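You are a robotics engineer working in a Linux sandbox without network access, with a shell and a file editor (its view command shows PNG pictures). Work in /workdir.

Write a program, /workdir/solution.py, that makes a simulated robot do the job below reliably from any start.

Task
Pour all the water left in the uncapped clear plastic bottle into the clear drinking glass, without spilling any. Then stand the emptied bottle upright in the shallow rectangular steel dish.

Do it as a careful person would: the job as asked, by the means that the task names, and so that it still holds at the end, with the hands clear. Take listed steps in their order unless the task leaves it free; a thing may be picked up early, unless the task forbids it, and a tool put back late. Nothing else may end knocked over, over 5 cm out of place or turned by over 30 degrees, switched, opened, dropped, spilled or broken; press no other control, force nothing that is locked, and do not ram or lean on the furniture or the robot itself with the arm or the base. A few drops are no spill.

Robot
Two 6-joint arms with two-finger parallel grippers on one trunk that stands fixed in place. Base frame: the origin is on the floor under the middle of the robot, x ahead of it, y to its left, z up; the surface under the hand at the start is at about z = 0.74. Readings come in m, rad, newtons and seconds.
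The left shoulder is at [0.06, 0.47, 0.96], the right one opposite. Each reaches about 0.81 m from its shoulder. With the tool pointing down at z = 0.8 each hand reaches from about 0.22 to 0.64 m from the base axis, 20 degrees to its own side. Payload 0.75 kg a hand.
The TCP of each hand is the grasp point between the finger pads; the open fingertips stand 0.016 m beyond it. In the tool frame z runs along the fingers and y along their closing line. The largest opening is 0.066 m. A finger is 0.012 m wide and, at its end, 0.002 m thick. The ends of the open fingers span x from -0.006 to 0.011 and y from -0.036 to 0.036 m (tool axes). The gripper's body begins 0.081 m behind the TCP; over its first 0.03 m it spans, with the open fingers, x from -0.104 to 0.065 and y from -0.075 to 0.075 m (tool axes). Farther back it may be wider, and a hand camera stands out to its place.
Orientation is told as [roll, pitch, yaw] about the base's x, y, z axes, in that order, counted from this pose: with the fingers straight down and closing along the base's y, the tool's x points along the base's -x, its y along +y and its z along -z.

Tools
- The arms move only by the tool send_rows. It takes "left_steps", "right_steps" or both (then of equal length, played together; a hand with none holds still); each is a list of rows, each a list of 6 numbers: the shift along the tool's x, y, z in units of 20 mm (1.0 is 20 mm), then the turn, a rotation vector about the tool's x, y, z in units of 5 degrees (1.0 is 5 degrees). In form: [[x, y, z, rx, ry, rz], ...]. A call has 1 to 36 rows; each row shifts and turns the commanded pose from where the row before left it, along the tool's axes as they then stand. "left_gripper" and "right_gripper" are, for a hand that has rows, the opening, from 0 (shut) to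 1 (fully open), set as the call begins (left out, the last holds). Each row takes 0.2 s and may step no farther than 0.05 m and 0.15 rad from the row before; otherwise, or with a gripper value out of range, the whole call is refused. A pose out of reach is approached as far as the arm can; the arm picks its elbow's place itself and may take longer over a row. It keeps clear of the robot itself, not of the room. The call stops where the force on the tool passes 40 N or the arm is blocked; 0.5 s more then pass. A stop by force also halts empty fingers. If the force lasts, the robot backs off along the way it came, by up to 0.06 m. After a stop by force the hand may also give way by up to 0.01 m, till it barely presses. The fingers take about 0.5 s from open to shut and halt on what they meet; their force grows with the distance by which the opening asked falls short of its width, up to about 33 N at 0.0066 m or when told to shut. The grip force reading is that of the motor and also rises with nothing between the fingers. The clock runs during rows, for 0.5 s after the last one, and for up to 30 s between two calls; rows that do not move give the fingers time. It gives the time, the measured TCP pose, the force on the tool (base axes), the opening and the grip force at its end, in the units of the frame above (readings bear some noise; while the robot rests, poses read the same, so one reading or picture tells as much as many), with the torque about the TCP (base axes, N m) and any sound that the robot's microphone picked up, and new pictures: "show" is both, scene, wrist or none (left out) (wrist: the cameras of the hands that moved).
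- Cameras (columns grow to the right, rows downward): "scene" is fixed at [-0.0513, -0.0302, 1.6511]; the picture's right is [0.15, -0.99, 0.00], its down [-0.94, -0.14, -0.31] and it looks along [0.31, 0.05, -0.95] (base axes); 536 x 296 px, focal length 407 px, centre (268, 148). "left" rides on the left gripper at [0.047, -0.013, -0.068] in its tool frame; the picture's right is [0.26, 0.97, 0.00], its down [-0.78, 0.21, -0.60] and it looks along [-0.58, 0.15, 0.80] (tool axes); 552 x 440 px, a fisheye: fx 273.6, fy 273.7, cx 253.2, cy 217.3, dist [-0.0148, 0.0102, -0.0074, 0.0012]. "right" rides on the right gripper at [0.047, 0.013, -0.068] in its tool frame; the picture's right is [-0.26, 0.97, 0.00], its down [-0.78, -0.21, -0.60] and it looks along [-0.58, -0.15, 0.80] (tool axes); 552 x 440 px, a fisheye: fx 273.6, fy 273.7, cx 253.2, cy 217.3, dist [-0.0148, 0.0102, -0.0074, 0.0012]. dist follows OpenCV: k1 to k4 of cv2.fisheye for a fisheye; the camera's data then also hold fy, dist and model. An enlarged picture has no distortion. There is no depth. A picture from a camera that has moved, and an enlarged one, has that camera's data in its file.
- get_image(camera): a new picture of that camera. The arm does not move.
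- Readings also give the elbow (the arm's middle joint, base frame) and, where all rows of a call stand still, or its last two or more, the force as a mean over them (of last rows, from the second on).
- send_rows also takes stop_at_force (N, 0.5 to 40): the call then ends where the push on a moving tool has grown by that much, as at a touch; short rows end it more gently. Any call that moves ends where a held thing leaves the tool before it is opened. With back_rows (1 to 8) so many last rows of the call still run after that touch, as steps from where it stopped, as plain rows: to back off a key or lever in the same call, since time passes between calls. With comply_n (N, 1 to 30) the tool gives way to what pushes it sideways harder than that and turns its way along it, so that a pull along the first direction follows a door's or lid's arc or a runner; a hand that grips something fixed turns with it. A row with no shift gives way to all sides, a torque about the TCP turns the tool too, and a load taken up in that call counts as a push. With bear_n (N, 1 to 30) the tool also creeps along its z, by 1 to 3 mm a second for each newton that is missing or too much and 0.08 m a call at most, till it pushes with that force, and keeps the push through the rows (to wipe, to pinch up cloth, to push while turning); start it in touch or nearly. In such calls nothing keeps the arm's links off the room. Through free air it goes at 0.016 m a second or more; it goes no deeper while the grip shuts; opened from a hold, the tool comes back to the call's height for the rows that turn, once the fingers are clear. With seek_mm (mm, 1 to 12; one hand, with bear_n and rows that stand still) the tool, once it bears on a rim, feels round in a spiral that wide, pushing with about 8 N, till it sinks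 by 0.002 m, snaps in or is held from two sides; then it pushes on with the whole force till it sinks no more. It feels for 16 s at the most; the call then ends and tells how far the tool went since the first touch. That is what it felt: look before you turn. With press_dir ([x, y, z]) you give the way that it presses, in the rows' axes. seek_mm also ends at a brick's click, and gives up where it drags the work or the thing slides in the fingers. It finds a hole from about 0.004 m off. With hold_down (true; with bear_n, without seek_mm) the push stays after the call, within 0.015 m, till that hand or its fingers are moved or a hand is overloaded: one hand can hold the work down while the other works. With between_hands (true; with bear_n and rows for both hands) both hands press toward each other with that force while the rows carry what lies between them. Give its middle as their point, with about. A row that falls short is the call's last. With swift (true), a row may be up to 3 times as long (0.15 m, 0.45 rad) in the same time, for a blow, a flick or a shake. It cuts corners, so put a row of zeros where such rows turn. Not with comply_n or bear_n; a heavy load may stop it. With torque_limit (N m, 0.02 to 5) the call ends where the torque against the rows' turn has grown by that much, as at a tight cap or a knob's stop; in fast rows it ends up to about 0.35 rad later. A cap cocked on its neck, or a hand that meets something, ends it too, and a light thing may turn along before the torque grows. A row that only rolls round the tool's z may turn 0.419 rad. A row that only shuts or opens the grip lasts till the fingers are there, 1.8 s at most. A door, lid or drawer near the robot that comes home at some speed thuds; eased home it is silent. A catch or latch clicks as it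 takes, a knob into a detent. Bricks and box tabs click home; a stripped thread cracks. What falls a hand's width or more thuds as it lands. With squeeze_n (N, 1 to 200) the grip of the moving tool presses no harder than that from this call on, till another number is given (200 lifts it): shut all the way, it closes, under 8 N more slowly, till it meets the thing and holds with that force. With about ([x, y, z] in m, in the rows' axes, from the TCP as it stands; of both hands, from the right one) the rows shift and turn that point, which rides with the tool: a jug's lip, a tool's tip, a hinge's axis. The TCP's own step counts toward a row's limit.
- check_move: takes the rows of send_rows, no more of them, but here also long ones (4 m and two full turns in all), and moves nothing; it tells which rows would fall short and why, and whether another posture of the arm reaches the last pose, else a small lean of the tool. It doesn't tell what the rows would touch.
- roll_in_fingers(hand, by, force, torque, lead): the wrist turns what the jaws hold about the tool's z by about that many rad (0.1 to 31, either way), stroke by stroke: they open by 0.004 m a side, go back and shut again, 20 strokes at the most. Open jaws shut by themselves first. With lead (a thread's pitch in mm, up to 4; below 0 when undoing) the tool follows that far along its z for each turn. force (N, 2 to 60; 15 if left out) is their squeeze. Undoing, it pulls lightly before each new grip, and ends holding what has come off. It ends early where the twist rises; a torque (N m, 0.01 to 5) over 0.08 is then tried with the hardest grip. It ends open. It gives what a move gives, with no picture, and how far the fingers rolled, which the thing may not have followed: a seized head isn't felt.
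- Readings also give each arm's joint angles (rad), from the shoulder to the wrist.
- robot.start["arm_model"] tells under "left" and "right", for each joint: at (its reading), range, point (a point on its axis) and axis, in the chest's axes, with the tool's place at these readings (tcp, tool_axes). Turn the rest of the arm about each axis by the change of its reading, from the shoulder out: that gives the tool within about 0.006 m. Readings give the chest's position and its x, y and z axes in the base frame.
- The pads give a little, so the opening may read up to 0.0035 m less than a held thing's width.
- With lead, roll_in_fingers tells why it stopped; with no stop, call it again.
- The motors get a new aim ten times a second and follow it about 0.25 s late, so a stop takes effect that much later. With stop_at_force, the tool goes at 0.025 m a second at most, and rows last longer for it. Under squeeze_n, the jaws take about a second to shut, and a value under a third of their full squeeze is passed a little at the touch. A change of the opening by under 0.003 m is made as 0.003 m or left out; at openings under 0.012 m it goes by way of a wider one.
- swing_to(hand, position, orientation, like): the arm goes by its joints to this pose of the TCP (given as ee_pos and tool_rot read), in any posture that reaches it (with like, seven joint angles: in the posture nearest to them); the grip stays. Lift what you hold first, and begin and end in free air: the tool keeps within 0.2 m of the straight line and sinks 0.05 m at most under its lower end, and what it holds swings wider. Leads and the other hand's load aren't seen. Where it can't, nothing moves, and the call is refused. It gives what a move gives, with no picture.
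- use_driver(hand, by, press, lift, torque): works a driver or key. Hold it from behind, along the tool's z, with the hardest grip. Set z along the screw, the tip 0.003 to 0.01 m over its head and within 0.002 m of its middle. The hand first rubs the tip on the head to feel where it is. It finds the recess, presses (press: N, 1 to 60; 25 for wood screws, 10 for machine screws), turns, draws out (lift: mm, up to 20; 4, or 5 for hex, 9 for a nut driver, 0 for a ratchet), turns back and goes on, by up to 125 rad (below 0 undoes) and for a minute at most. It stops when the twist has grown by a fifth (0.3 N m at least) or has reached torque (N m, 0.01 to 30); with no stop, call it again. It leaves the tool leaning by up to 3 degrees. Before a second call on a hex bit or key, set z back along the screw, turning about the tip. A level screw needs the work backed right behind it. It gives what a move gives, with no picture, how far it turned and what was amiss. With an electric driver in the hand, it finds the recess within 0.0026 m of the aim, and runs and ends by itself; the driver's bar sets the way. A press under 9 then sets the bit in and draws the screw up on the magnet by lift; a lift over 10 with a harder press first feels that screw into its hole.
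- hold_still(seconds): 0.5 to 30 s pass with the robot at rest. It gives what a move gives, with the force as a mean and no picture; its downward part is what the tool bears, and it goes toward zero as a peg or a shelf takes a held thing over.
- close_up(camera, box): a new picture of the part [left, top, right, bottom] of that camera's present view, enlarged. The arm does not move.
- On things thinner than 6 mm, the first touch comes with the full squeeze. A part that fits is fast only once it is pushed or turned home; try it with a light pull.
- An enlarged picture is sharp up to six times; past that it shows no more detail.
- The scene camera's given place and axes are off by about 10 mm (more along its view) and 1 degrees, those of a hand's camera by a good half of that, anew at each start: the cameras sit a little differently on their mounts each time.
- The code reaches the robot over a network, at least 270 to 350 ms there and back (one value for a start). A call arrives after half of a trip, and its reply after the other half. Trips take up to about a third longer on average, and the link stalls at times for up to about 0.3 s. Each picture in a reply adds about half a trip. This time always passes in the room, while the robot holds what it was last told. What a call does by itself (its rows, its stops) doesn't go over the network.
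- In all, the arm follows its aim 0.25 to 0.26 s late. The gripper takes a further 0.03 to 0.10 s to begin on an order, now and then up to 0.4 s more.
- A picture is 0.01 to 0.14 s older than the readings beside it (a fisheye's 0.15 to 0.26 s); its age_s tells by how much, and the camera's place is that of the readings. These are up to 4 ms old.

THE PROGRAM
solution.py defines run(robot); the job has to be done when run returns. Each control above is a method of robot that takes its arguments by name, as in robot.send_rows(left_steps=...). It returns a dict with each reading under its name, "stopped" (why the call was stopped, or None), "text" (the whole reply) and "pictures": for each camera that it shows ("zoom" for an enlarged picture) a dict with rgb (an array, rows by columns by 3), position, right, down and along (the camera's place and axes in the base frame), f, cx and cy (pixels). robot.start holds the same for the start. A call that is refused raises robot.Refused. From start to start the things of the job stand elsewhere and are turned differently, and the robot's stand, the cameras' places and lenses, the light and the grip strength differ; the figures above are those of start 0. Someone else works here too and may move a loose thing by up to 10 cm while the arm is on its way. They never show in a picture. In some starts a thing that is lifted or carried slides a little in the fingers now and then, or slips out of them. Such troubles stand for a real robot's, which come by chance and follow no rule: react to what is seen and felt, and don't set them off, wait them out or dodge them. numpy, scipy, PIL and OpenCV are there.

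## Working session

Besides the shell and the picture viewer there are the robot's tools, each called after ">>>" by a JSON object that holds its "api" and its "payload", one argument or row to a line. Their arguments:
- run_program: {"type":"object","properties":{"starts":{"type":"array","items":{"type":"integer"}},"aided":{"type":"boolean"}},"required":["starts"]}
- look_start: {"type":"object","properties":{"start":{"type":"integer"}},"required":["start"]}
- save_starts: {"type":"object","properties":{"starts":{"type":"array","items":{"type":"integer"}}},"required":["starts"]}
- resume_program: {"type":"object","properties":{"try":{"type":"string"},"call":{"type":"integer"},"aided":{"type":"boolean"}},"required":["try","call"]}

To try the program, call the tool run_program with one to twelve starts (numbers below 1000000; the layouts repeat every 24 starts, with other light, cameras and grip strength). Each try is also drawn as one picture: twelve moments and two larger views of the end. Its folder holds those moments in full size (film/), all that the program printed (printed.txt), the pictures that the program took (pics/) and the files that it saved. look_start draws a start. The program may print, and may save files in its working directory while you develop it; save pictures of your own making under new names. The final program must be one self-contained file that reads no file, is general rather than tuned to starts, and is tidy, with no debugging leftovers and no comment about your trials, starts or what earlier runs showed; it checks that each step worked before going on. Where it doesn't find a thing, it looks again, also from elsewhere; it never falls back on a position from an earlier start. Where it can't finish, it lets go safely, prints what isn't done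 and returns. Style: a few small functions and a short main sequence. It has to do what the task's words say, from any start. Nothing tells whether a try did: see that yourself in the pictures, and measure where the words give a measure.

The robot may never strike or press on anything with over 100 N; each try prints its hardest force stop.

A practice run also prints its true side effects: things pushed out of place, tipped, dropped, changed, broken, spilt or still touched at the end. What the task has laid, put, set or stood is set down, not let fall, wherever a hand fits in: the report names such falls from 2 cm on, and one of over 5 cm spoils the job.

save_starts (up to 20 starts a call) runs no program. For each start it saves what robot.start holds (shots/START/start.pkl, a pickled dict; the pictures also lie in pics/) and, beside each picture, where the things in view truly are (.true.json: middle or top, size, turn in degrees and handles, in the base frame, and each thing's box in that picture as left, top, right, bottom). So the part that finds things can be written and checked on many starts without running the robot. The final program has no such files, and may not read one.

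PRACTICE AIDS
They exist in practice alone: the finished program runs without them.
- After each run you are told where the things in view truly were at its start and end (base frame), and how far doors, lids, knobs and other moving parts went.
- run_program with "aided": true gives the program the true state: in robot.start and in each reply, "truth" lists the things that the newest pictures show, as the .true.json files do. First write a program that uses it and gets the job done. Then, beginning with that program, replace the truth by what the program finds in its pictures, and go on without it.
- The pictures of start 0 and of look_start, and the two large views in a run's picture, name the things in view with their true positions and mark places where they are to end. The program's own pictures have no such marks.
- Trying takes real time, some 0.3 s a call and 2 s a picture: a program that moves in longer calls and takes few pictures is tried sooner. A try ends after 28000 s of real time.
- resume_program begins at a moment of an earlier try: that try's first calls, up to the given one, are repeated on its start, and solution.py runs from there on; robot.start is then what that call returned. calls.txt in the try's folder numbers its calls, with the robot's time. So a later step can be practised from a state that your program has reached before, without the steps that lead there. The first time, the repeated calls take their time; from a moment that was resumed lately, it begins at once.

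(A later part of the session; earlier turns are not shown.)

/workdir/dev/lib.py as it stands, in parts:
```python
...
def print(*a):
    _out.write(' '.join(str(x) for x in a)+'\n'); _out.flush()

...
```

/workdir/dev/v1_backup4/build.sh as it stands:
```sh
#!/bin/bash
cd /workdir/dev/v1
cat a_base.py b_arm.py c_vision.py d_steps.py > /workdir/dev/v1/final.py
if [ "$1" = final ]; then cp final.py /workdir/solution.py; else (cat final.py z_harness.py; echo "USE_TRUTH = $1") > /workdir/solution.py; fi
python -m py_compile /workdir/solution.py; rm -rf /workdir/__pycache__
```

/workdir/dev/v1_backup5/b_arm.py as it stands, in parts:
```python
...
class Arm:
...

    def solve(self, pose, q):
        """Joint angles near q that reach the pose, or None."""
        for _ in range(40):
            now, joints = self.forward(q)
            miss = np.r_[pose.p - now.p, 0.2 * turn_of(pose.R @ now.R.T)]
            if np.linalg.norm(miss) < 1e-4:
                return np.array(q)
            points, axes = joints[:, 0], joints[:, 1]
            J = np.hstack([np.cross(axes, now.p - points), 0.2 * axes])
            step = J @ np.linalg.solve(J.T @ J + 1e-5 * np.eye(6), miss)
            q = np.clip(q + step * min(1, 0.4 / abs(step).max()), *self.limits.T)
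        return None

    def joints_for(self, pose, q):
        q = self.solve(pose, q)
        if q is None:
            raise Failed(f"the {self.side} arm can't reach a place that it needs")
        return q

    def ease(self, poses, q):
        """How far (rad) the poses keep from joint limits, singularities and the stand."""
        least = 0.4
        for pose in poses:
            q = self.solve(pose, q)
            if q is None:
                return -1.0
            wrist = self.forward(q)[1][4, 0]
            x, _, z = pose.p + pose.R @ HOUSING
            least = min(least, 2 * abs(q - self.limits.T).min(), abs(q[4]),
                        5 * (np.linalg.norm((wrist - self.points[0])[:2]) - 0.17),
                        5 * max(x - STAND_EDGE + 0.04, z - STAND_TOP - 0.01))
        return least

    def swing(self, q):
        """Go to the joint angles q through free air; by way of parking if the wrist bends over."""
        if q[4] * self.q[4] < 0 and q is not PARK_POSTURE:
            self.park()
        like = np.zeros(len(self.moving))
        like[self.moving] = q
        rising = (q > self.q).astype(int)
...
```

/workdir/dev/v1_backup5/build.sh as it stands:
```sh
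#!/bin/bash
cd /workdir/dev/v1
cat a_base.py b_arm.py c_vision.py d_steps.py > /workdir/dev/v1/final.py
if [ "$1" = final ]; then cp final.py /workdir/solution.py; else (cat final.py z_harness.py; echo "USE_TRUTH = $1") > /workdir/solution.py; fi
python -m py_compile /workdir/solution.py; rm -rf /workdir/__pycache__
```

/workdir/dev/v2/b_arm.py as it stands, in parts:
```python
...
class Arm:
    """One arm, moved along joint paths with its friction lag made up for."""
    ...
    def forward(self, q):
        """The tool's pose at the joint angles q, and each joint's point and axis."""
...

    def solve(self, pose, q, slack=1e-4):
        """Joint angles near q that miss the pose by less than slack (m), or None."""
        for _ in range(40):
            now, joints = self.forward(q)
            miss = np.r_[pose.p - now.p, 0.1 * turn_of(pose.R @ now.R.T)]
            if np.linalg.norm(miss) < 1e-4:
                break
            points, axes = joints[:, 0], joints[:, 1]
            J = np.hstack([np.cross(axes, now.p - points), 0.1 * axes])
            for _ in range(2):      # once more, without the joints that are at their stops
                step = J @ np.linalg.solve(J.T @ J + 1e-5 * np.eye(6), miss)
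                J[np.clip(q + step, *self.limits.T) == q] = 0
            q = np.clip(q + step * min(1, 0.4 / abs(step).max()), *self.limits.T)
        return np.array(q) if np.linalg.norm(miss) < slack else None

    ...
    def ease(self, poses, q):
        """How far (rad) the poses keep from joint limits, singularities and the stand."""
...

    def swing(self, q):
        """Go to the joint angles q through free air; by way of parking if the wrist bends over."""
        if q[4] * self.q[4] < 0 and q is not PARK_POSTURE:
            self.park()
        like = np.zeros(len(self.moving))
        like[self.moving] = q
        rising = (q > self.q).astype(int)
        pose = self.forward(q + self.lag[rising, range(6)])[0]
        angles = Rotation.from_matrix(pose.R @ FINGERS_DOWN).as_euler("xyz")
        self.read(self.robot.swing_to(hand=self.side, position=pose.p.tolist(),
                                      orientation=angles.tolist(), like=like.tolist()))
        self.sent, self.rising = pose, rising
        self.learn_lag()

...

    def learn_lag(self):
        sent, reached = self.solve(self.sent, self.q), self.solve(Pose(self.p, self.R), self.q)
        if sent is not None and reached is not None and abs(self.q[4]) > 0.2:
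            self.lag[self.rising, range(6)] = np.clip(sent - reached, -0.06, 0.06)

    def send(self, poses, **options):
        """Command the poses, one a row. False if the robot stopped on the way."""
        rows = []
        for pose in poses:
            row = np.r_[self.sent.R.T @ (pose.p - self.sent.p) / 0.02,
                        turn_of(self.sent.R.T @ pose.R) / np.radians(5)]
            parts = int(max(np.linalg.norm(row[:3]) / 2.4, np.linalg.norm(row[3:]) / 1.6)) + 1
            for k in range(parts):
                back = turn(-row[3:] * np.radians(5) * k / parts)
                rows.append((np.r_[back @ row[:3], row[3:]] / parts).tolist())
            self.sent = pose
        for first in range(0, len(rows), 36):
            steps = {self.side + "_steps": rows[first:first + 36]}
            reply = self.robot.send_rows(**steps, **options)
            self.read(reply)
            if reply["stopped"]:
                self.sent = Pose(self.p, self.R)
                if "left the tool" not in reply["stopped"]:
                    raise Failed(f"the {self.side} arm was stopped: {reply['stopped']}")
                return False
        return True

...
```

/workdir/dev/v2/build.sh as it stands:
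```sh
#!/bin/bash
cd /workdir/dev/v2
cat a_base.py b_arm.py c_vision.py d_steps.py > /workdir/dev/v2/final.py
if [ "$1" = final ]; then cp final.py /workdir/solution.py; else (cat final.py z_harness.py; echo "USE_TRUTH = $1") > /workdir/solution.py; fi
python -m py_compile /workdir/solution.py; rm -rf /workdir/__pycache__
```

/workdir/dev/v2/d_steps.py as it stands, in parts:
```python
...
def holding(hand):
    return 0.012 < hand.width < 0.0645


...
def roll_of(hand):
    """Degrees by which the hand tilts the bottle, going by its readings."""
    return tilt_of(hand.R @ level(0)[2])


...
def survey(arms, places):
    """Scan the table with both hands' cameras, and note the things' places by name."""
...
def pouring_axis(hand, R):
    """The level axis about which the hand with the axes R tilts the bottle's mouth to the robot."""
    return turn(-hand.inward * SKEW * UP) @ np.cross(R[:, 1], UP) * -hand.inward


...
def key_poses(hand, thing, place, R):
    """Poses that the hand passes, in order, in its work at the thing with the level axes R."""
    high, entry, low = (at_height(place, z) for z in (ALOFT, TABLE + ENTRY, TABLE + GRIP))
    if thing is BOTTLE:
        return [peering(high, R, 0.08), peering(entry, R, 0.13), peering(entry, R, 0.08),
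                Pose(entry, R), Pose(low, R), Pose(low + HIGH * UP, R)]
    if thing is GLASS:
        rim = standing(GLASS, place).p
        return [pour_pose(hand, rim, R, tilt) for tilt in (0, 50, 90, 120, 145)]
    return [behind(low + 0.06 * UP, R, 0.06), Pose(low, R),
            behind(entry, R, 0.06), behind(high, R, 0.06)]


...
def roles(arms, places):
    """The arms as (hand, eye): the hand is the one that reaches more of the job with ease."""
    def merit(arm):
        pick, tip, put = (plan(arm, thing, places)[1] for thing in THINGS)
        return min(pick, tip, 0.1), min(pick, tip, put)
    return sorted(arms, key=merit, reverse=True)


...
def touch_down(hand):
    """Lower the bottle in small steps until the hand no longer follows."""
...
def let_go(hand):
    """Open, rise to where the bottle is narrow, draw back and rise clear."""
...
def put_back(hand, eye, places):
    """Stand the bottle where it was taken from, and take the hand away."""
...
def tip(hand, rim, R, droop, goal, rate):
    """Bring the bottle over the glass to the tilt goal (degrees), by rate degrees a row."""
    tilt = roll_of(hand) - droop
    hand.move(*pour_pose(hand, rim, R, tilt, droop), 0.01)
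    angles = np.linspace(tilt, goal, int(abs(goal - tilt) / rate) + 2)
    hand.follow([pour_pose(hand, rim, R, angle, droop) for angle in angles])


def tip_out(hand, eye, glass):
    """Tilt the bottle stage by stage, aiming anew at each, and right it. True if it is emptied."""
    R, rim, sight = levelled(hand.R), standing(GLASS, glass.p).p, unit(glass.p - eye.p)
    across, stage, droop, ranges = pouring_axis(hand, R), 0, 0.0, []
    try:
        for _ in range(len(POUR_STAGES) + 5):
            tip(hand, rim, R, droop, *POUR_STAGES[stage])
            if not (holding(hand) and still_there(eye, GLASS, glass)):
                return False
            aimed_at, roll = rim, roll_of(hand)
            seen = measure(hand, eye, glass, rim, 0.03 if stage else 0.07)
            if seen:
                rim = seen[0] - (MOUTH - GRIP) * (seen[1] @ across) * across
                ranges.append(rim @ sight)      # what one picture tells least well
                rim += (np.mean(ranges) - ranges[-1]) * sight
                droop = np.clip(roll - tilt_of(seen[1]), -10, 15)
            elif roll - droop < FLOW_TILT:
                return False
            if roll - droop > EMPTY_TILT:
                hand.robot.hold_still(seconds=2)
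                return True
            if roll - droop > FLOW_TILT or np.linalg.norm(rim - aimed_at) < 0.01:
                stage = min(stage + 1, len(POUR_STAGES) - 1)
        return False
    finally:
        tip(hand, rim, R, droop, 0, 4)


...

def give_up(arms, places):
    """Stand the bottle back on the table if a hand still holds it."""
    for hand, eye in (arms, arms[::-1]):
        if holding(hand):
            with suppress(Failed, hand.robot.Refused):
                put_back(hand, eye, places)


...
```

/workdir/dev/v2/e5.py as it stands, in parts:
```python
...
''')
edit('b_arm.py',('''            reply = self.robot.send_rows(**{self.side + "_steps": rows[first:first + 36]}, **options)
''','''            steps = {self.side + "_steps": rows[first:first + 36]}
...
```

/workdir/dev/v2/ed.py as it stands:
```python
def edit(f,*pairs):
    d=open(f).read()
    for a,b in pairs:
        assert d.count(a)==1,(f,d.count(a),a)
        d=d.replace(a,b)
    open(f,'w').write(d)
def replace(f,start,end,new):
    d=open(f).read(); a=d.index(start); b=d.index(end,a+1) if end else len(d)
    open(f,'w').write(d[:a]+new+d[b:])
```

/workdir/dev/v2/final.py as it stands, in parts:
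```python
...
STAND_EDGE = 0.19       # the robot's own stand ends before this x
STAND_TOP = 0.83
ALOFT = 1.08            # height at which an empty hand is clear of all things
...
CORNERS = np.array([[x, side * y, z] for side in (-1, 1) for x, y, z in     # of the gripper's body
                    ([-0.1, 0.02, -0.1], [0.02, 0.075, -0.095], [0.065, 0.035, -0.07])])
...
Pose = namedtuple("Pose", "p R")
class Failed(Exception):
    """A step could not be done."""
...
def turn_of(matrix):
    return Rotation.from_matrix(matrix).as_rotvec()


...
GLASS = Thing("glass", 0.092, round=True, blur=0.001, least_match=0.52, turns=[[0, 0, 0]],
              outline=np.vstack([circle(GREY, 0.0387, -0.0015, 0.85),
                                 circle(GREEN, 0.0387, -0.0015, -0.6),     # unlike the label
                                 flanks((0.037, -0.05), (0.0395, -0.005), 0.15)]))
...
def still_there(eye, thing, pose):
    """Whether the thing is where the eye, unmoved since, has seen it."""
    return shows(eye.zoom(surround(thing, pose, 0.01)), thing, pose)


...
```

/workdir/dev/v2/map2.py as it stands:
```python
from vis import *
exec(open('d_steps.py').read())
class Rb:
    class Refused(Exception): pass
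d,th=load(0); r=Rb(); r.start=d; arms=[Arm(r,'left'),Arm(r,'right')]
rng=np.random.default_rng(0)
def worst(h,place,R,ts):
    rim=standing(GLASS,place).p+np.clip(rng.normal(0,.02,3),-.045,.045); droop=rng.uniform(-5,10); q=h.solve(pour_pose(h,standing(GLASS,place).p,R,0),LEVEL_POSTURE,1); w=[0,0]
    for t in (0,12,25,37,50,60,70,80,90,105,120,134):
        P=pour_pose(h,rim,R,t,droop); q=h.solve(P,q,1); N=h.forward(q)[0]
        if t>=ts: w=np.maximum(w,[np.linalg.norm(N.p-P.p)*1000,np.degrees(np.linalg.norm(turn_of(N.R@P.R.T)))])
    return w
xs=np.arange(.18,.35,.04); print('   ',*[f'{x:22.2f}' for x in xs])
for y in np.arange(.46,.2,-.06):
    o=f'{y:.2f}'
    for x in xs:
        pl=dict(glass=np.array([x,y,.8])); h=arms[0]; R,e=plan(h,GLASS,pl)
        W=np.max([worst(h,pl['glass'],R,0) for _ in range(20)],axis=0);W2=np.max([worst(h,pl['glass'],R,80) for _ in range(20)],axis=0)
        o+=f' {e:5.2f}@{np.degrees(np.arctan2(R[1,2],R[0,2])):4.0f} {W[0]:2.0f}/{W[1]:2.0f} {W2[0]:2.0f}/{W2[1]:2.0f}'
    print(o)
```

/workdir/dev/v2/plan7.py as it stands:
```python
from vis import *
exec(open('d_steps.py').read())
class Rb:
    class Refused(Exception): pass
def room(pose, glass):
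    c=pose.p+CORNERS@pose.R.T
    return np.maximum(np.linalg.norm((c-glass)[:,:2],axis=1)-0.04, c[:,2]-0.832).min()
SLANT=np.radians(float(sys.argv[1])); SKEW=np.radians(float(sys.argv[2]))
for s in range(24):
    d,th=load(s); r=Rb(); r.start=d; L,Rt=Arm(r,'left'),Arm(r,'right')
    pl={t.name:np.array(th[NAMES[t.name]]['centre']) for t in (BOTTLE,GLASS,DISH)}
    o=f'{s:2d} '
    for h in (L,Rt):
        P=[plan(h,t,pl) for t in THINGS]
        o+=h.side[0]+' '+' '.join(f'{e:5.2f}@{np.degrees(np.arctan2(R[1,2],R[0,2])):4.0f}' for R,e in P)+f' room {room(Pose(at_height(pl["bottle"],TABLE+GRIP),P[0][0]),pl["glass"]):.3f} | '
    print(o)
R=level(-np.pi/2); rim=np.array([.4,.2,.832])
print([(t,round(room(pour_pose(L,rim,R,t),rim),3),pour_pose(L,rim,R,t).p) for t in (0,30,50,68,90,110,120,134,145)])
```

```bash
cd /workdir/dev/v2; cat > e6.py <<'E'
from ed import *
edit('b_arm.py',('''        """Joint angles near q that miss the pose by less than slack (m), or None."""
''','''        """Joint angles near q that miss the pose by less than slack (m), or None."""
        limits = self.limits.copy()
        limits[4, int(q[4] < 0)] = np.copysign(0.12, q[4])      # the wrist must not straighten
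'''),('J[np.clip(q + step, *self.limits.T) == q] = 0','J[np.clip(q + step, *limits.T) == q] = 0'),
('abs(step).max()), *self.limits.T)','abs(step).max()), *limits.T)'))
edit('d_steps.py',('for tilt in (0, 50, 90, 120, 145)]','for tilt in range(0, 141, 20)]'),
('''    """The arms as (hand, eye): the hand is the one that reaches more of the job with ease."""''','''    """The arms as (hand, eye): the hand is the one that pours, and then sets down, with more ease."""'''),
('return min(pick, tip, 0.1), min(pick, tip, put)','return min(pick + 0.1, tip, 0.3), put'),
('''    across, stage, droop, ranges = pouring_axis(hand, R), 0, 0.0, []
''','''    across, aimed_at, stage, droop, ranges = pouring_axis(hand, R), rim, 0, 0.0, []
'''),('''            if not (holding(hand) and still_there(eye, GLASS, glass)):
                return False
            aimed_at, roll = rim, roll_of(hand)
''','''            aimed_at, roll = rim, roll_of(hand)
            if not (holding(hand) and still_there(eye, GLASS, glass)):
                return False
'''),('        tip(hand, rim, R, droop, 0, 4)','        tip(hand, aimed_at, R, droop, 0, 4)'))
replace('d_steps.py','def give_up(',None,'''def clear_hands(arms, places):
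    """Stand the bottle on the table if a hand still holds it, and take the hands away."""
    for hand, eye in (arms, arms[::-1]):
        with suppress(Failed, hand.robot.Refused):
            if holding(hand):
                put_back(hand, eye, places)
        with suppress(Failed, hand.robot.Refused):
            if hand.p[2] < ALOFT - 0.1 and roll_of(hand) < 20:
                touch_down(hand)
                let_go(hand)


def run(robot):
    arms = [Arm(robot, "left"), Arm(robot, "right")]
    to_do = {pour: "pouring the water into the glass",
             stand_in_dish: "standing the bottle in the dish"}
    for _ in range(3):
        places = {}
        try:
            survey(arms, places)
            hand, eye = roles(arms, places)
            for step in list(to_do):
                step(hand, eye, places)
                del to_do[step]
            return
        except (Failed, robot.Refused) as trouble:
            reason = trouble
        clear_hands(arms, places)
        if any(map(holding, arms)):
            break
    print(f"Not done: {' and '.join(to_do.values())}, because {reason}.")
''')
E
python e6.py; python plan7.py 20 20 | head -24; python map2.py
```

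```text
 0 l  0.28@-116  0.40@ -96  0.35@-111 room 0.036 | r  0.40@ 132 -1.00@ 102  0.40@ 122 room 0.051 | 
 1 l  0.40@-109  0.34@ -92  0.17@ -65 room 0.136 | r  0.40@ 108 -1.00@ 100  0.40@  61 room 0.262 | 
 2 l  0.40@-100  0.39@ -93  0.40@-108 room 0.166 | r  0.40@  95 -1.00@  99  0.40@ 110 room 0.307 | 
 3 l  0.40@ -76  0.34@-103  0.40@ -97 room 0.059 | r  0.36@  79 -1.00@ 100  0.40@  98 room 0.193 | 
 4 l  0.40@-107  0.40@-113 -1.00@ -57 room 0.150 | r  0.40@ 111 -1.00@  99  0.40@  59 room 0.293 | 
 5 l  0.40@ -85  0.40@ -86  0.40@ -98 room 0.155 | r  0.40@  82 -1.00@  97  0.40@  98 room 0.324 | 
 6 l  0.29@-126  0.40@-134 -1.00@ -74 room 0.037 | r  0.40@ 100  0.36@ 121  0.25@  99 room 0.164 | 
 7 l  0.34@ -85  0.40@ -97  0.23@ -66 room 0.042 | r  0.40@  85 -1.00@  97  0.40@  63 room 0.150 | 
 8 l  0.40@-120  0.40@-102  0.18@ -69 room 0.140 | r  0.40@ 125 -1.00@  94  0.40@  62 room 0.230 | 
 9 l  0.29@-105  0.40@ -97  0.30@ -90 room 0.036 | r  0.40@ 116 -1.00@  99  0.40@ 104 room 0.107 | 
10 l  0.40@ -63  0.39@-105  0.23@ -76 room 0.137 | r  0.31@  70 -1.00@  99  0.40@  87 room 0.251 | 
11 l  0.24@ -66  0.40@-102  0.29@ -78 room 0.030 | r  0.40@  81 -1.00@ 101  0.40@  64 room 0.151 | 
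12 l  0.40@ -77  0.04@-108 -1.00@ -70 room 0.138 | r  0.40@  79 -1.00@  95  0.40@  96 room 0.281 | 
13 l  0.40@ -71  0.09@-110 -1.00@ -67 room 0.147 | r  0.40@  76 -1.00@  95  0.40@  77 room 0.281 | 
14 l  0.29@-100  0.30@-129  0.40@ -85 room 0.037 | r  0.40@  94 -1.00@  96  0.40@  79 room 0.174 | 
15 l  0.40@ -78  0.40@-108  0.22@ -78 room 0.072 | r  0.40@  76 -1.00@  98  0.40@  88 room 0.203 | 
16 l  0.40@ -85  0.40@ -87  0.22@ -79 room 0.153 | r  0.40@  82 -1.00@  97  0.40@  99 room 0.321 | 
17 l  0.40@-116  0.31@-102 -1.00@ -71 room 0.137 | r  0.40@ 119 -1.00@ 100  0.40@  94 room 0.267 | 
18 l  0.40@-129  0.22@-102 -1.00@ -71 room 0.147 | r  0.40@ 130 -1.00@ 102  0.40@  97 room 0.278 | 
19 l  0.25@ -72  0.40@ -94 -1.00@ -63 room 0.031 | r  0.40@  71 -1.00@ 102  0.40@  71 room 0.159 | 
20 l  0.25@-127  0.25@-123 -1.00@ -66 room 0.031 | r  0.40@  98 -1.00@  95  0.40@  81 room 0.151 | 
21 l  0.40@-129  0.36@-103 -1.00@ -68 room 0.150 | r  0.40@ 129 -1.00@ 100  0.40@  90 room 0.272 | 
22 l  0.40@ -77  0.40@-112  0.32@ -90 room 0.082 | r  0.40@  74 -1.00@ 100  0.40@ 104 room 0.216 | 
23 l  0.40@ -86  0.40@-100  0.40@ -75 room 0.056 | r  0.40@  76 -1.00@  94  0.40@  69 room 0.192 | 
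                      0.18                   0.22                   0.26                   0.30                   0.34
0.46 -1.00@ -95 44/24  0/ 0 -1.00@ -94 21/17  0/ 0 -0.13@ -73  9/ 8  0/ 0 -0.01@ -72  0/ 0  0/ 0  0.12@ -82  2/ 3  0/ 0
0.40 -1.00@-100 24/14  0/ 0 -1.00@ -94 13/10  0/ 0 -0.10@ -89  5/ 5  0/ 0  0.05@ -96  4/ 5  0/ 0  0.17@ -84  0/ 0  0/ 0
0.34 -1.00@ -97 15/ 8  6/ 6 -0.11@-109 12/ 8  0/ 0 -0.01@-103  1/ 1  0/ 0  0.11@ -98  0/ 0  0/ 0  0.25@ -95  0/ 0  0/ 0
0.28 -0.06@-128  1/ 1  0/ 0  0.05@-130  4/ 5  0/ 0  0.12@-114  0/ 0  0/ 0  0.24@-108  0/ 0  0/ 0  0.38@-104  0/ 0  0/ 0
0.22  0.13@-134  0/ 0  0/ 0  0.20@-127  0/ 0  0/ 0  0.30@-121  0/ 0  0/ 0  0.40@-116  0/ 0  0/ 0  0.40@-102  0/ 0  0/ 0<string>:173: RuntimeWarning: divide by zero encountered in scalar divide
```

```bash
cd /workdir/dev/v2; cat > e7.py <<'E'
from ed import *
replace('b_arm.py','    def solve(self','    def swing(self','''    def solve(self, pose, q):
        """Joint angles near q that come closest to the pose, and by how much (m) they miss it."""
        limits = self.limits.copy()
        limits[4, int(q[4] < 0)] = np.copysign(0.12, q[4])      # the wrist must not straighten
        for _ in range(40):
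            now, joints = self.forward(q)
            miss = np.r_[pose.p - now.p, 0.1 * turn_of(pose.R @ now.R.T)]
            if np.linalg.norm(miss) < 1e-4:
                break
            points, axes = joints[:, 0], joints[:, 1]
            J = np.hstack([np.cross(axes, now.p - points), 0.1 * axes])
            for _ in range(2):      # once more, without the joints that are at their stops
                step = J @ np.linalg.solve(J.T @ J + 1e-5 * np.eye(6), miss)
                J[np.clip(q + step, *limits.T) == q] = 0
            q = np.clip(q + step / max(1, abs(step).max() / 0.4), *limits.T)
        return q, np.linalg.norm(miss)

    def joints_for(self, pose, q):
        """Joint angles for the pose; at the edge of its reach, the tool may lean a little."""
        q, miss = self.solve(pose, q)
        if miss > 0.03:
            raise Failed(f"the {self.side} arm can't reach a place that it needs")
        return q

    def ease(self, poses, q):
        """How far (rad) the poses keep from joint limits, singularities and the stand."""
        least = 0.4
        for pose in poses:
            q, miss = self.solve(pose, q)
            if miss > 0.001:
                return min(least, -0.1) - 10 * miss
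            wrist = self.forward(q)[1][4, 0]
            x, _, z = (pose.p + CORNERS @ pose.R.T).T
            least = min(least, 2 * abs(q - self.limits.T).min() + 0.04, abs(q[4]),
                        5 * (np.linalg.norm((wrist - self.points[0])[:2]) - 0.17),
                        5 * np.maximum(x - STAND_EDGE + 0.04, z - STAND_TOP - 0.01).min())
        return least

''')
replace('b_arm.py','    def learn_lag','    def send(','''    def learn_lag(self):
        sent, miss = self.solve(self.sent, self.q)
        reached, _ = self.solve(Pose(self.p, self.R), self.q)
        if miss < 0.001 and abs(self.q[4]) > 0.2:
            self.lag[self.rising, range(6)] = np.clip(sent - reached, -0.06, 0.06)

''')
edit('d_steps.py',('"""The arms as (hand, eye): the hand is the one that pours, and then sets down, with more ease."""','"""The arms as (hand, eye): the hand is the one that does the job with more ease."""'))
E
python e7.py; sed -i 's/,LEVEL_POSTURE,1); w/,LEVEL_POSTURE)[0]; w/; s/q=h.solve(P,q,1)/q=h.solve(P,q)[0]/; s/h=arms\[0\]; R,e=plan(h,GLASS,pl)/h=arms[0]; R,e=plan(h,GLASS,pl); e2=plan(arms[1],GLASS,pl)[1]/; s/{W2\[1\]:2.0f}/{W2[1]:2.0f} r{e2:.1f}/' map2.py; python plan7.py 20 20 | head -24 | cut -c1-100 | sed 's/room [0-9.]* //g' | paste - -; python map2.py
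```

```text
 0 l  0.28@-116  0.40@ -96  0.35@-111 | r  0.40@ 132 -0.19@  92  0.40@ 122 | 	 1 l  0.40@-109  0.34@ -92  0.17@ -65 | r  0.40@ 108 -1.30@  70  0.40@  61 | 
 2 l  0.40@-100  0.39@ -93  0.40@-108 | r  0.40@  95 -1.25@  69  0.40@ 110 | 	 3 l  0.40@ -76  0.34@-103  0.40@ -97 | r  0.36@  79 -0.83@  70  0.40@  98 | 
 4 l  0.40@-107  0.40@-113 -0.12@ -57 | r  0.40@ 111 -0.18@  69  0.40@  59 | 	 5 l  0.40@ -85  0.40@ -86  0.40@ -98 | r  0.40@  82 -1.63@  67  0.40@  98 | 
 6 l  0.29@-126  0.40@-134 -0.12@ -74 | r  0.40@ 100  0.36@ 121  0.25@  99 | 	 7 l  0.34@ -85  0.40@ -97  0.23@ -66 | r  0.40@  85 -0.31@  57  0.40@  63 | 
 8 l  0.40@-120  0.40@-102  0.18@ -69 | r  0.40@ 125 -0.14@  74  0.40@  62 | 	 9 l  0.29@-105  0.40@ -97  0.30@ -90 | r  0.40@ 116 -0.11@  89  0.40@ 104 | 
10 l  0.40@ -63  0.39@-105  0.23@ -76 | r  0.31@  70 -0.72@  69  0.40@  87 | 	11 l  0.24@ -66  0.40@-102  0.29@ -78 | r  0.40@  81 -0.14@  71  0.40@  64 | 
12 l  0.40@ -77  0.04@-108 -0.15@ -80 | r  0.40@  79 -1.27@  75  0.40@  96 | 	13 l  0.40@ -71  0.09@-110 -0.21@ -67 | r  0.40@  76 -0.75@  75  0.40@  77 | 
14 l  0.29@-100  0.30@-129  0.40@ -85 | r  0.40@  94 -0.14@ 106  0.40@  79 | 	15 l  0.40@ -78  0.40@-108  0.22@ -78 | r  0.40@  76 -0.15@  78  0.40@  88 | 
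16 l  0.40@ -85  0.40@ -87  0.22@ -79 | r  0.40@  82 -1.56@  67  0.40@  99 | 	17 l  0.40@-116  0.31@-102 -0.14@ -71 | r  0.40@ 119 -0.92@  70  0.40@  94 | 
18 l  0.40@-129  0.22@-102 -0.12@ -81 | r  0.40@ 130 -0.94@  72  0.40@  97 | 	19 l  0.25@ -72  0.40@ -94 -0.19@ -63 | r  0.40@  71 -0.15@  72  0.40@  71 | 
20 l  0.25@-127  0.25@-123 -0.13@ -66 | r  0.40@  98 -0.17@  85  0.40@  81 | 	21 l  0.40@-129  0.36@-103 -0.17@ -68 | r  0.40@ 129 -0.82@  70  0.40@  90 | 
22 l  0.40@ -77  0.40@-112  0.32@ -90 | r  0.40@  74 -0.15@  80  0.40@ 104 | 	23 l  0.40@ -86  0.40@-100  0.40@ -75 | r  0.40@  76 -0.87@  64  0.40@  69 | 
                      0.18                   0.22                   0.26                   0.30                   0.34
0.46 -0.44@ -75 47/21  0/ 0 r-2.0 -0.25@ -74 16/10  0/ 0 r-2.0 -0.13@ -73  9/ 8  0/ 0 r-2.1  0.04@ -82  4/ 5  0/ 0 r-2.2  0.12@ -82  2/ 3  0/ 0 r-2.3
0.40 -0.31@ -90 24/12  0/ 0 r-1.5 -0.19@ -94 13/10  0/ 0 r-1.5 -0.10@ -89  5/ 5  0/ 0 r-1.5  0.05@ -96  4/ 5  0/ 0 r-1.6  0.17@ -84  0/ 0  0/ 0 r-1.7
0.34 -0.18@-117 18/13  0/ 0 r-1.0 -0.11@-109 12/ 8  0/ 0 r-1.0  0.04@-113  5/ 6  0/ 0 r-1.0  0.11@ -98  0/ 0  0/ 0 r-1.0  0.25@ -95  0/ 0  0/ 0 r-1.2
0.28 -0.06@-128  1/ 1  0/ 0 r-0.3  0.05@-130  4/ 5  0/ 0 r-0.4  0.12@-114  0/ 0  0/ 0 r-0.5  0.24@-108  0/ 0  0/ 0 r-0.5  0.38@-104  0/ 0  0/ 0 r-0.7
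0.22  0.13@-134  0/ 0  0/ 0 r-0.2  0.20@-127  0/ 0  0/ 0 r-0.2  0.30@-121  0/ 0  0/ 0 r-0.2  0.40@-116  0/ 0  0/ 0 r-0.2  0.40@-102  0/ 0  0/ 0 r-0.3
```

```bash
cd /workdir/dev/v2; ./build.sh False; awk 'length>100 {print FILENAME": "FNR": "length}' final.py
```

```text
(no output)
```

>>> {"api": "run_program", "payload": {
  "starts": [2006,2005,2008,2009,2010,2011],
  "aided": true
}}

```text
start 2006: the program ran to its end; ended at 222 s after 122 calls; force stops 0; side effects: none; picture: runs/032_start2006/film.png
truly, at the start (base frame, m): water bottle middle [0.304, 0.041, 0.846], turned -2.0 degrees; tumbler middle [0.228, 0.185, 0.786], turned 173.0 degrees; steel parts dish top [0.345, -0.14, 0.742], turned -113.0 degrees; steel parts dish middle [0.345, -0.14, 0.75], turned -113.0 degrees; kitchen scale tare button middle [0.479, 0.285, 0.759], slid to -0.0 (shut 0.0, open 0.002); cell checker middle [0.53, -0.11, 0.749], turned -90.0 degrees; rudder gimbal middle [0.582, 0.147, 0.777], turned to 0.0 degrees (shut 0.0, open 26.0); lid middle [0.35, 0.45, 0.746], turned -90.0 degrees; radio transmitter middle [0.584, 0.1, 0.768], turned -90.0 degrees
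truly, at the end (base frame, m): water bottle middle [0.343, -0.141, 0.849], turned 43.0 degrees; tumbler middle [0.228, 0.185, 0.786], turned 173.0 degrees; steel parts dish top [0.345, -0.14, 0.742], turned -113.0 degrees; steel parts dish middle [0.345, -0.14, 0.75], turned -113.0 degrees; checker step key middle [0.512, -0.138, 0.759], slid to -0.0 (shut 0.0, open 0.002); cell checker middle [0.53, -0.11, 0.749], turned -90.0 degrees; three-cell battery pack middle [0.528, -0.345, 0.754], turned -76.0 degrees; elevator stick middle [0.582, 0.053, 0.81], turned to 0.0 degrees (shut 0.0, open 26.0); four-cell battery pack middle [0.6, -0.33, 0.754], turned -99.0 degrees; aileron gimbal middle [0.582, 0.053, 0.777], turned to 0.0 degrees (shut 0.0, open 26.0); checker lead middle [0.599, -0.15, 0.743]; radio transmitter middle [0.584, 0.1, 0.768], turned -90.0 degrees; throttle stick middle [0.568, 0.147, 0.806], turned to -26.0 degrees (shut -26.0, open 26.0)
truly, parts that move: kitchen scale tare button slides from 0 (shut) to 2 (open) mm: -0 at the start, -0 to -0 on the way, -0 at the end; rudder gimbal turns from 0 (shut) to 26 (open) degrees: 0 at the start, 0 to 0 on the way, 0 at the end; steel box latch turns from 0 (shut) to 110 (open) degrees: -0 at the start, -0 to -0 on the way, -0 at the end; throttle stick turns from -26 (shut) to 26 (open) degrees: -26 at the start, -26 to -26 on the way, -26 at the end; aileron gimbal turns from 0 (shut) to 26 (open) degrees: 0 at the start, 0 to 0 on the way, 0 at the end; transmitter power switch slides from 0 (shut) to 10 (open) mm: 0 at the start, 0 to 0 on the way, 0 at the end; elevator stick turns from 0 (shut) to 26 (open) degrees: 0 at the start, 0 to 0 on the way, 0 at the end; checker step key slides from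 0 (shut) to 2 (open) mm: -0 at the start, -0 to -0 on the way, -0 at the end

start 2005: the program ran to its end; ended at 288 s after 168 calls; force stops 0; side effects: none; picture: runs/032_start2005/film.png
truly, at the start (base frame, m): water bottle middle [0.405, 0.047, 0.846], turned 19.0 degrees; tumbler middle [0.265, 0.296, 0.786], turned -165.0 degrees; steel parts dish top [0.366, -0.239, 0.742], turned 12.0 degrees; steel parts dish middle [0.366, -0.239, 0.75], turned 12.0 degrees; checker step key middle [0.512, -0.138, 0.759], slid to -0.0 (shut 0.0, open 0.002); cell checker middle [0.53, -0.11, 0.749], turned -90.0 degrees; kitchen scale tare button middle [0.479, 0.285, 0.759], slid to -0.0 (shut 0.0, open 0.002); elevator stick middle [0.582, 0.053, 0.81], turned to 0.0 degrees (shut 0.0, open 26.0); radio transmitter middle [0.584, 0.1, 0.768], turned -90.0 degrees; rudder gimbal middle [0.582, 0.147, 0.777], turned to 0.0 degrees (shut 0.0, open 26.0); aileron gimbal middle [0.582, 0.053, 0.777], turned to 0.0 degrees (shut 0.0, open 26.0); checker lead middle [0.599, -0.15, 0.743]; three-cell battery pack middle [0.528, -0.345, 0.754], turned -76.0 degrees; lid middle [0.35, 0.45, 0.746], turned -90.0 degrees; checker plug middle [0.629, -0.206, 0.745], turned 175.0 degrees; kitchen scale middle [0.565, 0.34, 0.749], turned -90.0 degrees
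truly, at the end (base frame, m): water bottle middle [0.37, -0.241, 0.849], turned 25.0 degrees; tumbler middle [0.265, 0.296, 0.786], turned -165.0 degrees; steel parts dish top [0.367, -0.239, 0.742], turned 12.0 degrees; steel parts dish middle [0.367, -0.239, 0.75], turned 12.0 degrees; three-cell battery pack middle [0.528, -0.345, 0.754], turned -76.0 degrees; checker step key middle [0.512, -0.138, 0.759], slid to -0.0 (shut 0.0, open 0.002); elevator stick middle [0.582, 0.053, 0.81], turned to 0.0 degrees (shut 0.0, open 26.0); transmitter power switch middle [0.542, 0.105, 0.79], slid to 0.0 (shut 0.0, open 0.01); four-cell battery pack middle [0.6, -0.33, 0.754], turned -99.0 degrees; cell checker middle [0.53, -0.11, 0.749], turned -90.0 degrees; throttle stick middle [0.568, 0.147, 0.806], turned to -26.0 degrees (shut -26.0, open 26.0); aileron gimbal middle [0.582, 0.053, 0.777], turned to 0.0 degrees (shut 0.0, open 26.0); motor hold switch middle [0.628, 0.034, 0.804], turned to 18.0 degrees (shut -18.0, open 18.0); radio transmitter middle [0.584, 0.1, 0.768], turned -90.0 degrees; checker lead middle [0.599, -0.15, 0.743]; checker plug middle [0.629, -0.206, 0.745], turned 175.0 degrees
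truly, parts that move: checker step key slides from 0 (shut) to 2 (open) mm: -0 at the start, -0 to -0 on the way, -0 at the end; kitchen scale tare button slides from 0 (shut) to 2 (open) mm: -0 at the start, -0 to -0 on the way, -0 at the end; elevator stick turns from 0 (shut) to 26 (open) degrees: 0 at the start, 0 to 0 on the way, 0 at the end; rudder gimbal turns from 0 (shut) to 26 (open) degrees: 0 at the start, 0 to 0 on the way, 0 at the end; aileron gimbal turns from 0 (shut) to 26 (open) degrees: 0 at the start, 0 to 0 on the way, 0 at the end; throttle stick turns from -26 (shut) to 26 (open) degrees: -26 at the start, -26 to -26 on the way, -26 at the end; transmitter power switch slides from 0 (shut) to 10 (open) mm: 0 at the start, 0 to 0 on the way, 0 at the end; steel box latch turns from 0 (shut) to 110 (open) degrees: -0 at the start, -0 to -0 on the way, -0 at the end

start 2008: the program ran to its end; ended at 211 s after 120 calls; force stops 0; side effects: none; picture: runs/032_start2008/film.png
truly, at the start (base frame, m): water bottle middle [0.341, 0.068, 0.846], turned -129.0 degrees; tumbler middle [0.407, 0.363, 0.786], turned -151.0 degrees; steel parts dish top [0.307, -0.188, 0.742], turned -13.0 degrees; steel parts dish middle [0.307, -0.188, 0.75], turned -13.0 degrees; cell checker middle [0.58, -0.11, 0.749], turned -90.0 degrees; elevator stick middle [0.632, 0.053, 0.81], turned to 0.0 degrees (shut 0.0, open 26.0); aileron gimbal middle [0.632, 0.053, 0.777], turned to 0.0 degrees (shut 0.0, open 26.0); radio transmitter middle [0.634, 0.1, 0.768], turned -90.0 degrees; rudder gimbal middle [0.632, 0.147, 0.777], turned to 0.0 degrees (shut 0.0, open 26.0); kitchen scale tare button middle [0.529, 0.285, 0.759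], slid to -0.0 (shut 0.0, open 0.002); checker lead middle [0.649, -0.15, 0.743]
truly, at the end (base frame, m): water bottle middle [0.307, -0.193, 0.849], turned -146.0 degrees; tumbler middle [0.407, 0.363, 0.786], turned -151.0 degrees; steel parts dish top [0.307, -0.188, 0.742], turned -13.0 degrees; steel parts dish middle [0.307, -0.188, 0.75], turned -13.0 degrees; cell checker middle [0.58, -0.11, 0.749], turned -90.0 degrees
truly, parts that move: elevator stick turns from 0 (shut) to 26 (open) degrees: 0 at the start, 0 to 0 on the way, 0 at the end; aileron gimbal turns from 0 (shut) to 26 (open) degrees: 0 at the start, 0 to 0 on the way, 0 at the end; rudder gimbal turns from 0 (shut) to 26 (open) degrees: 0 at the start, 0 to 0 on the way, 0 at the end; kitchen scale tare button slides from 0 (shut) to 2 (open) mm: -0 at the start, -0 to -0 on the way, -0 at the end; checker step key slides from 0 (shut) to 2 (open) mm: -0 at the start, -0 to -0 on the way, -0 at the end; steel box latch turns from 0 (shut) to 110 (open) degrees: -0 at the start, -0 to -0 on the way, -0 at the end; steel box lid turns from 0 (shut) to 100 (open) degrees: -0 at the start, -0 to -0 on the way, -0 at the end; transmitter power switch slides from 0 (shut) to 10 (open) mm: 0 at the start, 0 to 0 on the way, 0 at the end

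start 2009: the program ran to its end; ended at 280 s after 156 calls; force stops 0; side effects: none; picture: runs/032_start2009/film.png
truly, at the start (base frame, m): water bottle middle [0.256, 0.033, 0.846], turned -161.0 degrees; tumbler middle [0.333, 0.296, 0.786], turned 27.0 degrees; steel parts dish top [0.305, -0.235, 0.742], turned -104.0 degrees; kitchen scale tare button middle [0.479, 0.285, 0.759], slid to -0.0 (shut 0.0, open 0.002); rudder gimbal middle [0.582, 0.147, 0.777], turned to 0.0 degrees (shut 0.0, open 26.0); kitchen scale middle [0.565, 0.34, 0.749], turned -90.0 degrees; lid middle [0.35, 0.45, 0.746], turned -90.0 degrees; radio transmitter middle [0.584, 0.1, 0.768], turned -90.0 degrees; elevator stick middle [0.582, 0.053, 0.81], turned to 0.0 degrees (shut 0.0, open 26.0); steel box latch middle [0.695, 0.23, 0.817], turned to -0.0 degrees (shut 0.0, open 110.0); steel parts dish middle [0.305, -0.235, 0.75], turned -104.0 degrees; aileron gimbal middle [0.582, 0.053, 0.777], turned to 0.0 degrees (shut 0.0, open 26.0); cross screwdriver middle [0.575, 0.505, 0.755], turned -2.0 degrees; checker step key middle [0.512, -0.138, 0.759], slid to -0.0 (shut 0.0, open 0.002); steel box lid middle [0.774, 0.23, 0.831], turned to -0.0 degrees (shut 0.0, open 100.0); cell checker middle [0.53, -0.11, 0.749], turned -90.0 degrees
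truly, at the end (base frame, m): water bottle middle [0.31, -0.241, 0.849], turned 180.0 degrees; tumbler middle [0.333, 0.296, 0.786], turned 27.0 degrees; steel parts dish top [0.306, -0.235, 0.742], turned -104.0 degrees; steel parts dish middle [0.306, -0.235, 0.75], turned -104.0 degrees; three-cell battery pack middle [0.528, -0.346, 0.754], turned -76.0 degrees; checker step key middle [0.512, -0.138, 0.759], slid to -0.0 (shut 0.0, open 0.002); elevator stick middle [0.582, 0.053, 0.81], turned to 0.0 degrees (shut 0.0, open 26.0); transmitter power switch middle [0.542, 0.105, 0.79], slid to 0.0 (shut 0.0, open 0.01); four-cell battery pack middle [0.6, -0.331, 0.754], turned -99.0 degrees; cell checker middle [0.53, -0.11, 0.749], turned -90.0 degrees
truly, parts that move: kitchen scale tare button slides from 0 (shut) to 2 (open) mm: -0 at the start, -0 to -0 on the way, -0 at the end; rudder gimbal turns from 0 (shut) to 26 (open) degrees: 0 at the start, 0 to 0 on the way, 0 at the end; elevator stick turns from 0 (shut) to 26 (open) degrees: 0 at the start, 0 to 0 on the way, 0 at the end; steel box latch turns from 0 (shut) to 110 (open) degrees: -0 at the start, -0 to -0 on the way, -0 at the end; aileron gimbal turns from 0 (shut) to 26 (open) degrees: 0 at the start, 0 to 0 on the way, 0 at the end; checker step key slides from 0 (shut) to 2 (open) mm: -0 at the start, -0 to -0 on the way, -0 at the end; steel box lid turns from 0 (shut) to 100 (open) degrees: -0 at the start, -0 to -0 on the way, -0 at the end; throttle stick turns from -26 (shut) to 26 (open) degrees: -26 at the start, -26 to -26 on the way, -26 at the end

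start 2010: the program ran to its end; ended at 209 s after 120 calls; force stops 0; side effects: none; picture: runs/032_start2010/film.png
truly, at the start (base frame, m): water bottle middle [0.236, 0.021, 0.846], turned 80.0 degrees; tumbler middle [0.317, 0.312, 0.786], turned -164.0 degrees; steel parts dish top [0.299, -0.213, 0.742], turned 46.0 degrees; kitchen scale tare button middle [0.479, 0.285, 0.759], slid to -0.0 (shut 0.0, open 0.002); steel parts dish middle [0.299, -0.213, 0.75], turned 46.0 degrees; throttle stick middle [0.568, 0.147, 0.806], turned to -26.0 degrees (shut -26.0, open 26.0); checker step key middle [0.512, -0.138, 0.759], slid to -0.0 (shut 0.0, open 0.002); cell checker middle [0.53, -0.11, 0.749], turned -90.0 degrees; rudder gimbal middle [0.582, 0.147, 0.777], turned to 0.0 degrees (shut 0.0, open 26.0); radio transmitter middle [0.584, 0.1, 0.768], turned -90.0 degrees; elevator stick middle [0.582, 0.053, 0.81], turned to 0.0 degrees (shut 0.0, open 26.0); lid middle [0.35, 0.45, 0.746], turned -90.0 degrees; kitchen scale middle [0.565, 0.34, 0.749], turned -90.0 degrees; aileron gimbal middle [0.582, 0.053, 0.777], turned to 0.0 degrees (shut 0.0, open 26.0); checker lead middle [0.599, -0.15, 0.743]; steel box latch middle [0.695, 0.23, 0.817], turned to -0.0 degrees (shut 0.0, open 110.0)
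truly, at the end (base frame, m): water bottle middle [0.299, -0.215, 0.849], turned 118.0 degrees; tumbler middle [0.317, 0.312, 0.786], turned -164.0 degrees; steel parts dish top [0.299, -0.213, 0.742], turned 46.0 degrees; steel parts dish middle [0.299, -0.213, 0.75], turned 46.0 degrees; checker step key middle [0.512, -0.138, 0.759], slid to -0.0 (shut 0.0, open 0.002); cell checker middle [0.53, -0.11, 0.749], turned -90.0 degrees; three-cell battery pack middle [0.528, -0.345, 0.754], turned -76.0 degrees; checker lead middle [0.599, -0.15, 0.743]
truly, parts that move: kitchen scale tare button slides from 0 (shut) to 2 (open) mm: -0 at the start, -0 to -0 on the way, -0 at the end; throttle stick turns from -26 (shut) to 26 (open) degrees: -26 at the start, -26 to -26 on the way, -26 at the end; checker step key slides from 0 (shut) to 2 (open) mm: -0 at the start, -0 to -0 on the way, -0 at the end; rudder gimbal turns from 0 (shut) to 26 (open) degrees: 0 at the start, 0 to 0 on the way, 0 at the end; elevator stick turns from 0 (shut) to 26 (open) degrees: 0 at the start, 0 to 0 on the way, 0 at the end; aileron gimbal turns from 0 (shut) to 26 (open) degrees: 0 at the start, 0 to 0 on the way, 0 at the end; steel box latch turns from 0 (shut) to 110 (open) degrees: -0 at the start, -0 to -0 on the way, -0 at the end; transmitter power switch slides from 0 (shut) to 10 (open) mm: 0 at the start, 0 to 0 on the way, 0 at the end

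start 2011: the program ran to its end; ended at 294 s after 166 calls; force stops 0; side effects: none; picture: runs/032_start2011/film.png
truly, at the start (base frame, m): water bottle middle [0.432, -0.005, 0.846], turned -64.0 degrees; tumbler middle [0.392, 0.144, 0.786], turned 124.0 degrees; steel parts dish top [0.426, -0.25, 0.742], turned 172.0 degrees; steel parts dish middle [0.426, -0.25, 0.75], turned 172.0 degrees; throttle stick middle [0.618, 0.147, 0.806], turned to -26.0 degrees (shut -26.0, open 26.0); elevator stick middle [0.632, 0.053, 0.81], turned to 0.0 degrees (shut 0.0, open 26.0); kitchen scale tare button middle [0.529, 0.285, 0.759], slid to -0.0 (shut 0.0, open 0.002); radio transmitter middle [0.634, 0.1, 0.768], turned -90.0 degrees; cell checker middle [0.58, -0.11, 0.749], turned -90.0 degrees; rudder gimbal middle [0.632, 0.147, 0.777], turned to 0.0 degrees (shut 0.0, open 26.0); aileron gimbal middle [0.632, 0.053, 0.777], turned to 0.0 degrees (shut 0.0, open 26.0); three-cell battery pack middle [0.578, -0.345, 0.754], turned -76.0 degrees; checker lead middle [0.649, -0.15, 0.743]; lid middle [0.4, 0.45, 0.746], turned -90.0 degrees
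truly, at the end (base frame, m): water bottle middle [0.425, -0.249, 0.849], turned -77.0 degrees; tumbler middle [0.392, 0.144, 0.786], turned 124.0 degrees; steel parts dish top [0.426, -0.25, 0.742], turned 172.0 degrees; steel parts dish middle [0.426, -0.25, 0.75], turned 172.0 degrees; three-cell battery pack middle [0.578, -0.345, 0.754], turned -76.0 degrees; checker step key middle [0.562, -0.138, 0.759], slid to -0.0 (shut 0.0, open 0.002); four-cell battery pack middle [0.65, -0.33, 0.754], turned -99.0 degrees; elevator stick middle [0.632, 0.053, 0.81], turned to 0.0 degrees (shut 0.0, open 26.0); cell checker middle [0.58, -0.11, 0.749], turned -90.0 degrees; throttle stick middle [0.618, 0.147, 0.806], turned to -26.0 degrees (shut -26.0, open 26.0); aileron gimbal middle [0.632, 0.053, 0.777], turned to 0.0 degrees (shut 0.0, open 26.0); checker lead middle [0.649, -0.15, 0.743]; checker plug middle [0.679, -0.206, 0.745], turned 175.0 degrees; radio transmitter middle [0.634, 0.1, 0.768], turned -90.0 degrees; motor hold switch middle [0.678, 0.034, 0.804], turned to 18.0 degrees (shut -18.0, open 18.0)
truly, parts that move: throttle stick turns from -26 (shut) to 26 (open) degrees: -26 at the start, -26 to -26 on the way, -26 at the end; elevator stick turns from 0 (shut) to 26 (open) degrees: 0 at the start, 0 to 0 on the way, 0 at the end; kitchen scale tare button slides from 0 (shut) to 2 (open) mm: -0 at the start, -0 to -0 on the way, -0 at the end; rudder gimbal turns from 0 (shut) to 26 (open) degrees: 0 at the start, 0 to 0 on the way, 0 at the end; aileron gimbal turns from 0 (shut) to 26 (open) degrees: 0 at the start, 0 to 0 on the way, 0 at the end; checker step key slides from 0 (shut) to 2 (open) mm: -0 at the start, -0 to -0 on the way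, -0 at the end; steel box latch turns from 0 (shut) to 110 (open) degrees: -0 at the start, -0 to -0 on the way, -0 at the end; tester knob turns from -120 (shut) to 120 (open) degrees: 0 at the start, 0 to 0 on the way, 0 at the end
```

```bash
cd /workdir/dev/v2; python rep.py 032; grep -c "out of reach" /workdir/runs/032*/out.txt | tr '\n' ' '
```

```text
032_start2005 end [ 3. -2. 99.] 0 min [0.48, 0.69, 0.66] n 7 6 3 
      71.4 l clasp 42; 77.9 l clasp 56; 79.7 hang 100 t1 lift; 159.6 slide 55>53 tip_out/tip; !!spot 28 stand_in_dish/pick_up left glass None None off None [ 0.42  0.; 223.3 r clasp 41; 230.6 r clasp 58; 232.5 hang 114 t1 lift
032_start2006 end [-2. -1. 99.] 0 min [0.4, 0.64, 0.63] n 6 6 2 
      63.0 l clasp 36; 69.8 l clasp 54; 71.7 hang 113 t2 lift; 154.6 slide 52>50 tip_out/tip
032_start2008 end [ 0. -5. 99.] 0 min [0.48, 0.74, 0.66] n 6 6 2 
      65.0 l clasp 40; 71.7 l clasp 54; 73.5 hang 96 t1 lift; 177.2 hang 106 t2 lower_into
032_start2009 end [ 4. -6. 99.] 0 min [0.48, 0.72, 0.7] n 7 6 2 
      73.6 l clasp 40; 81.3 l clasp 55; 83.9 hang 132 t8 lift; !!spot 28 stand_in_dish/pick_up left glass None None off None [ 0.5   0.; 222.5 r clasp 43; 228.9 r clasp 58; 231.3 hang 107 t1 lift
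032_start2010 end [ 0. -2. 99.] 0 min [0.53, 0.73, 0.56] n 6 6 2 
      64.8 l clasp 38; 71.7 l clasp 56; 73.5 hang 105 t1 lift
032_start2011 end [-1.  1. 99.] 0 min [0.48, 0.53, 0.69] n 7 6 2 
      73.8 l clasp 41; 80.4 l clasp 58; 82.3 hang 126 t0 lift; 234.1 r clasp 41; 240.8 r clasp 55; 242.7 hang 111 t1 lift; FALSE 8 glass pour/pick_up 0.53
/workdir/runs/032_start2005/out.txt:0 /workdir/runs/032_start2006/out.txt:0 /workdir/runs/032_start2008/out.txt:0 /workdir/runs/032_start2009/out.txt:0 /workdir/runs/032_start2010/out.txt:0 /workdir/runs/032_start2011/out.txt:0 
```

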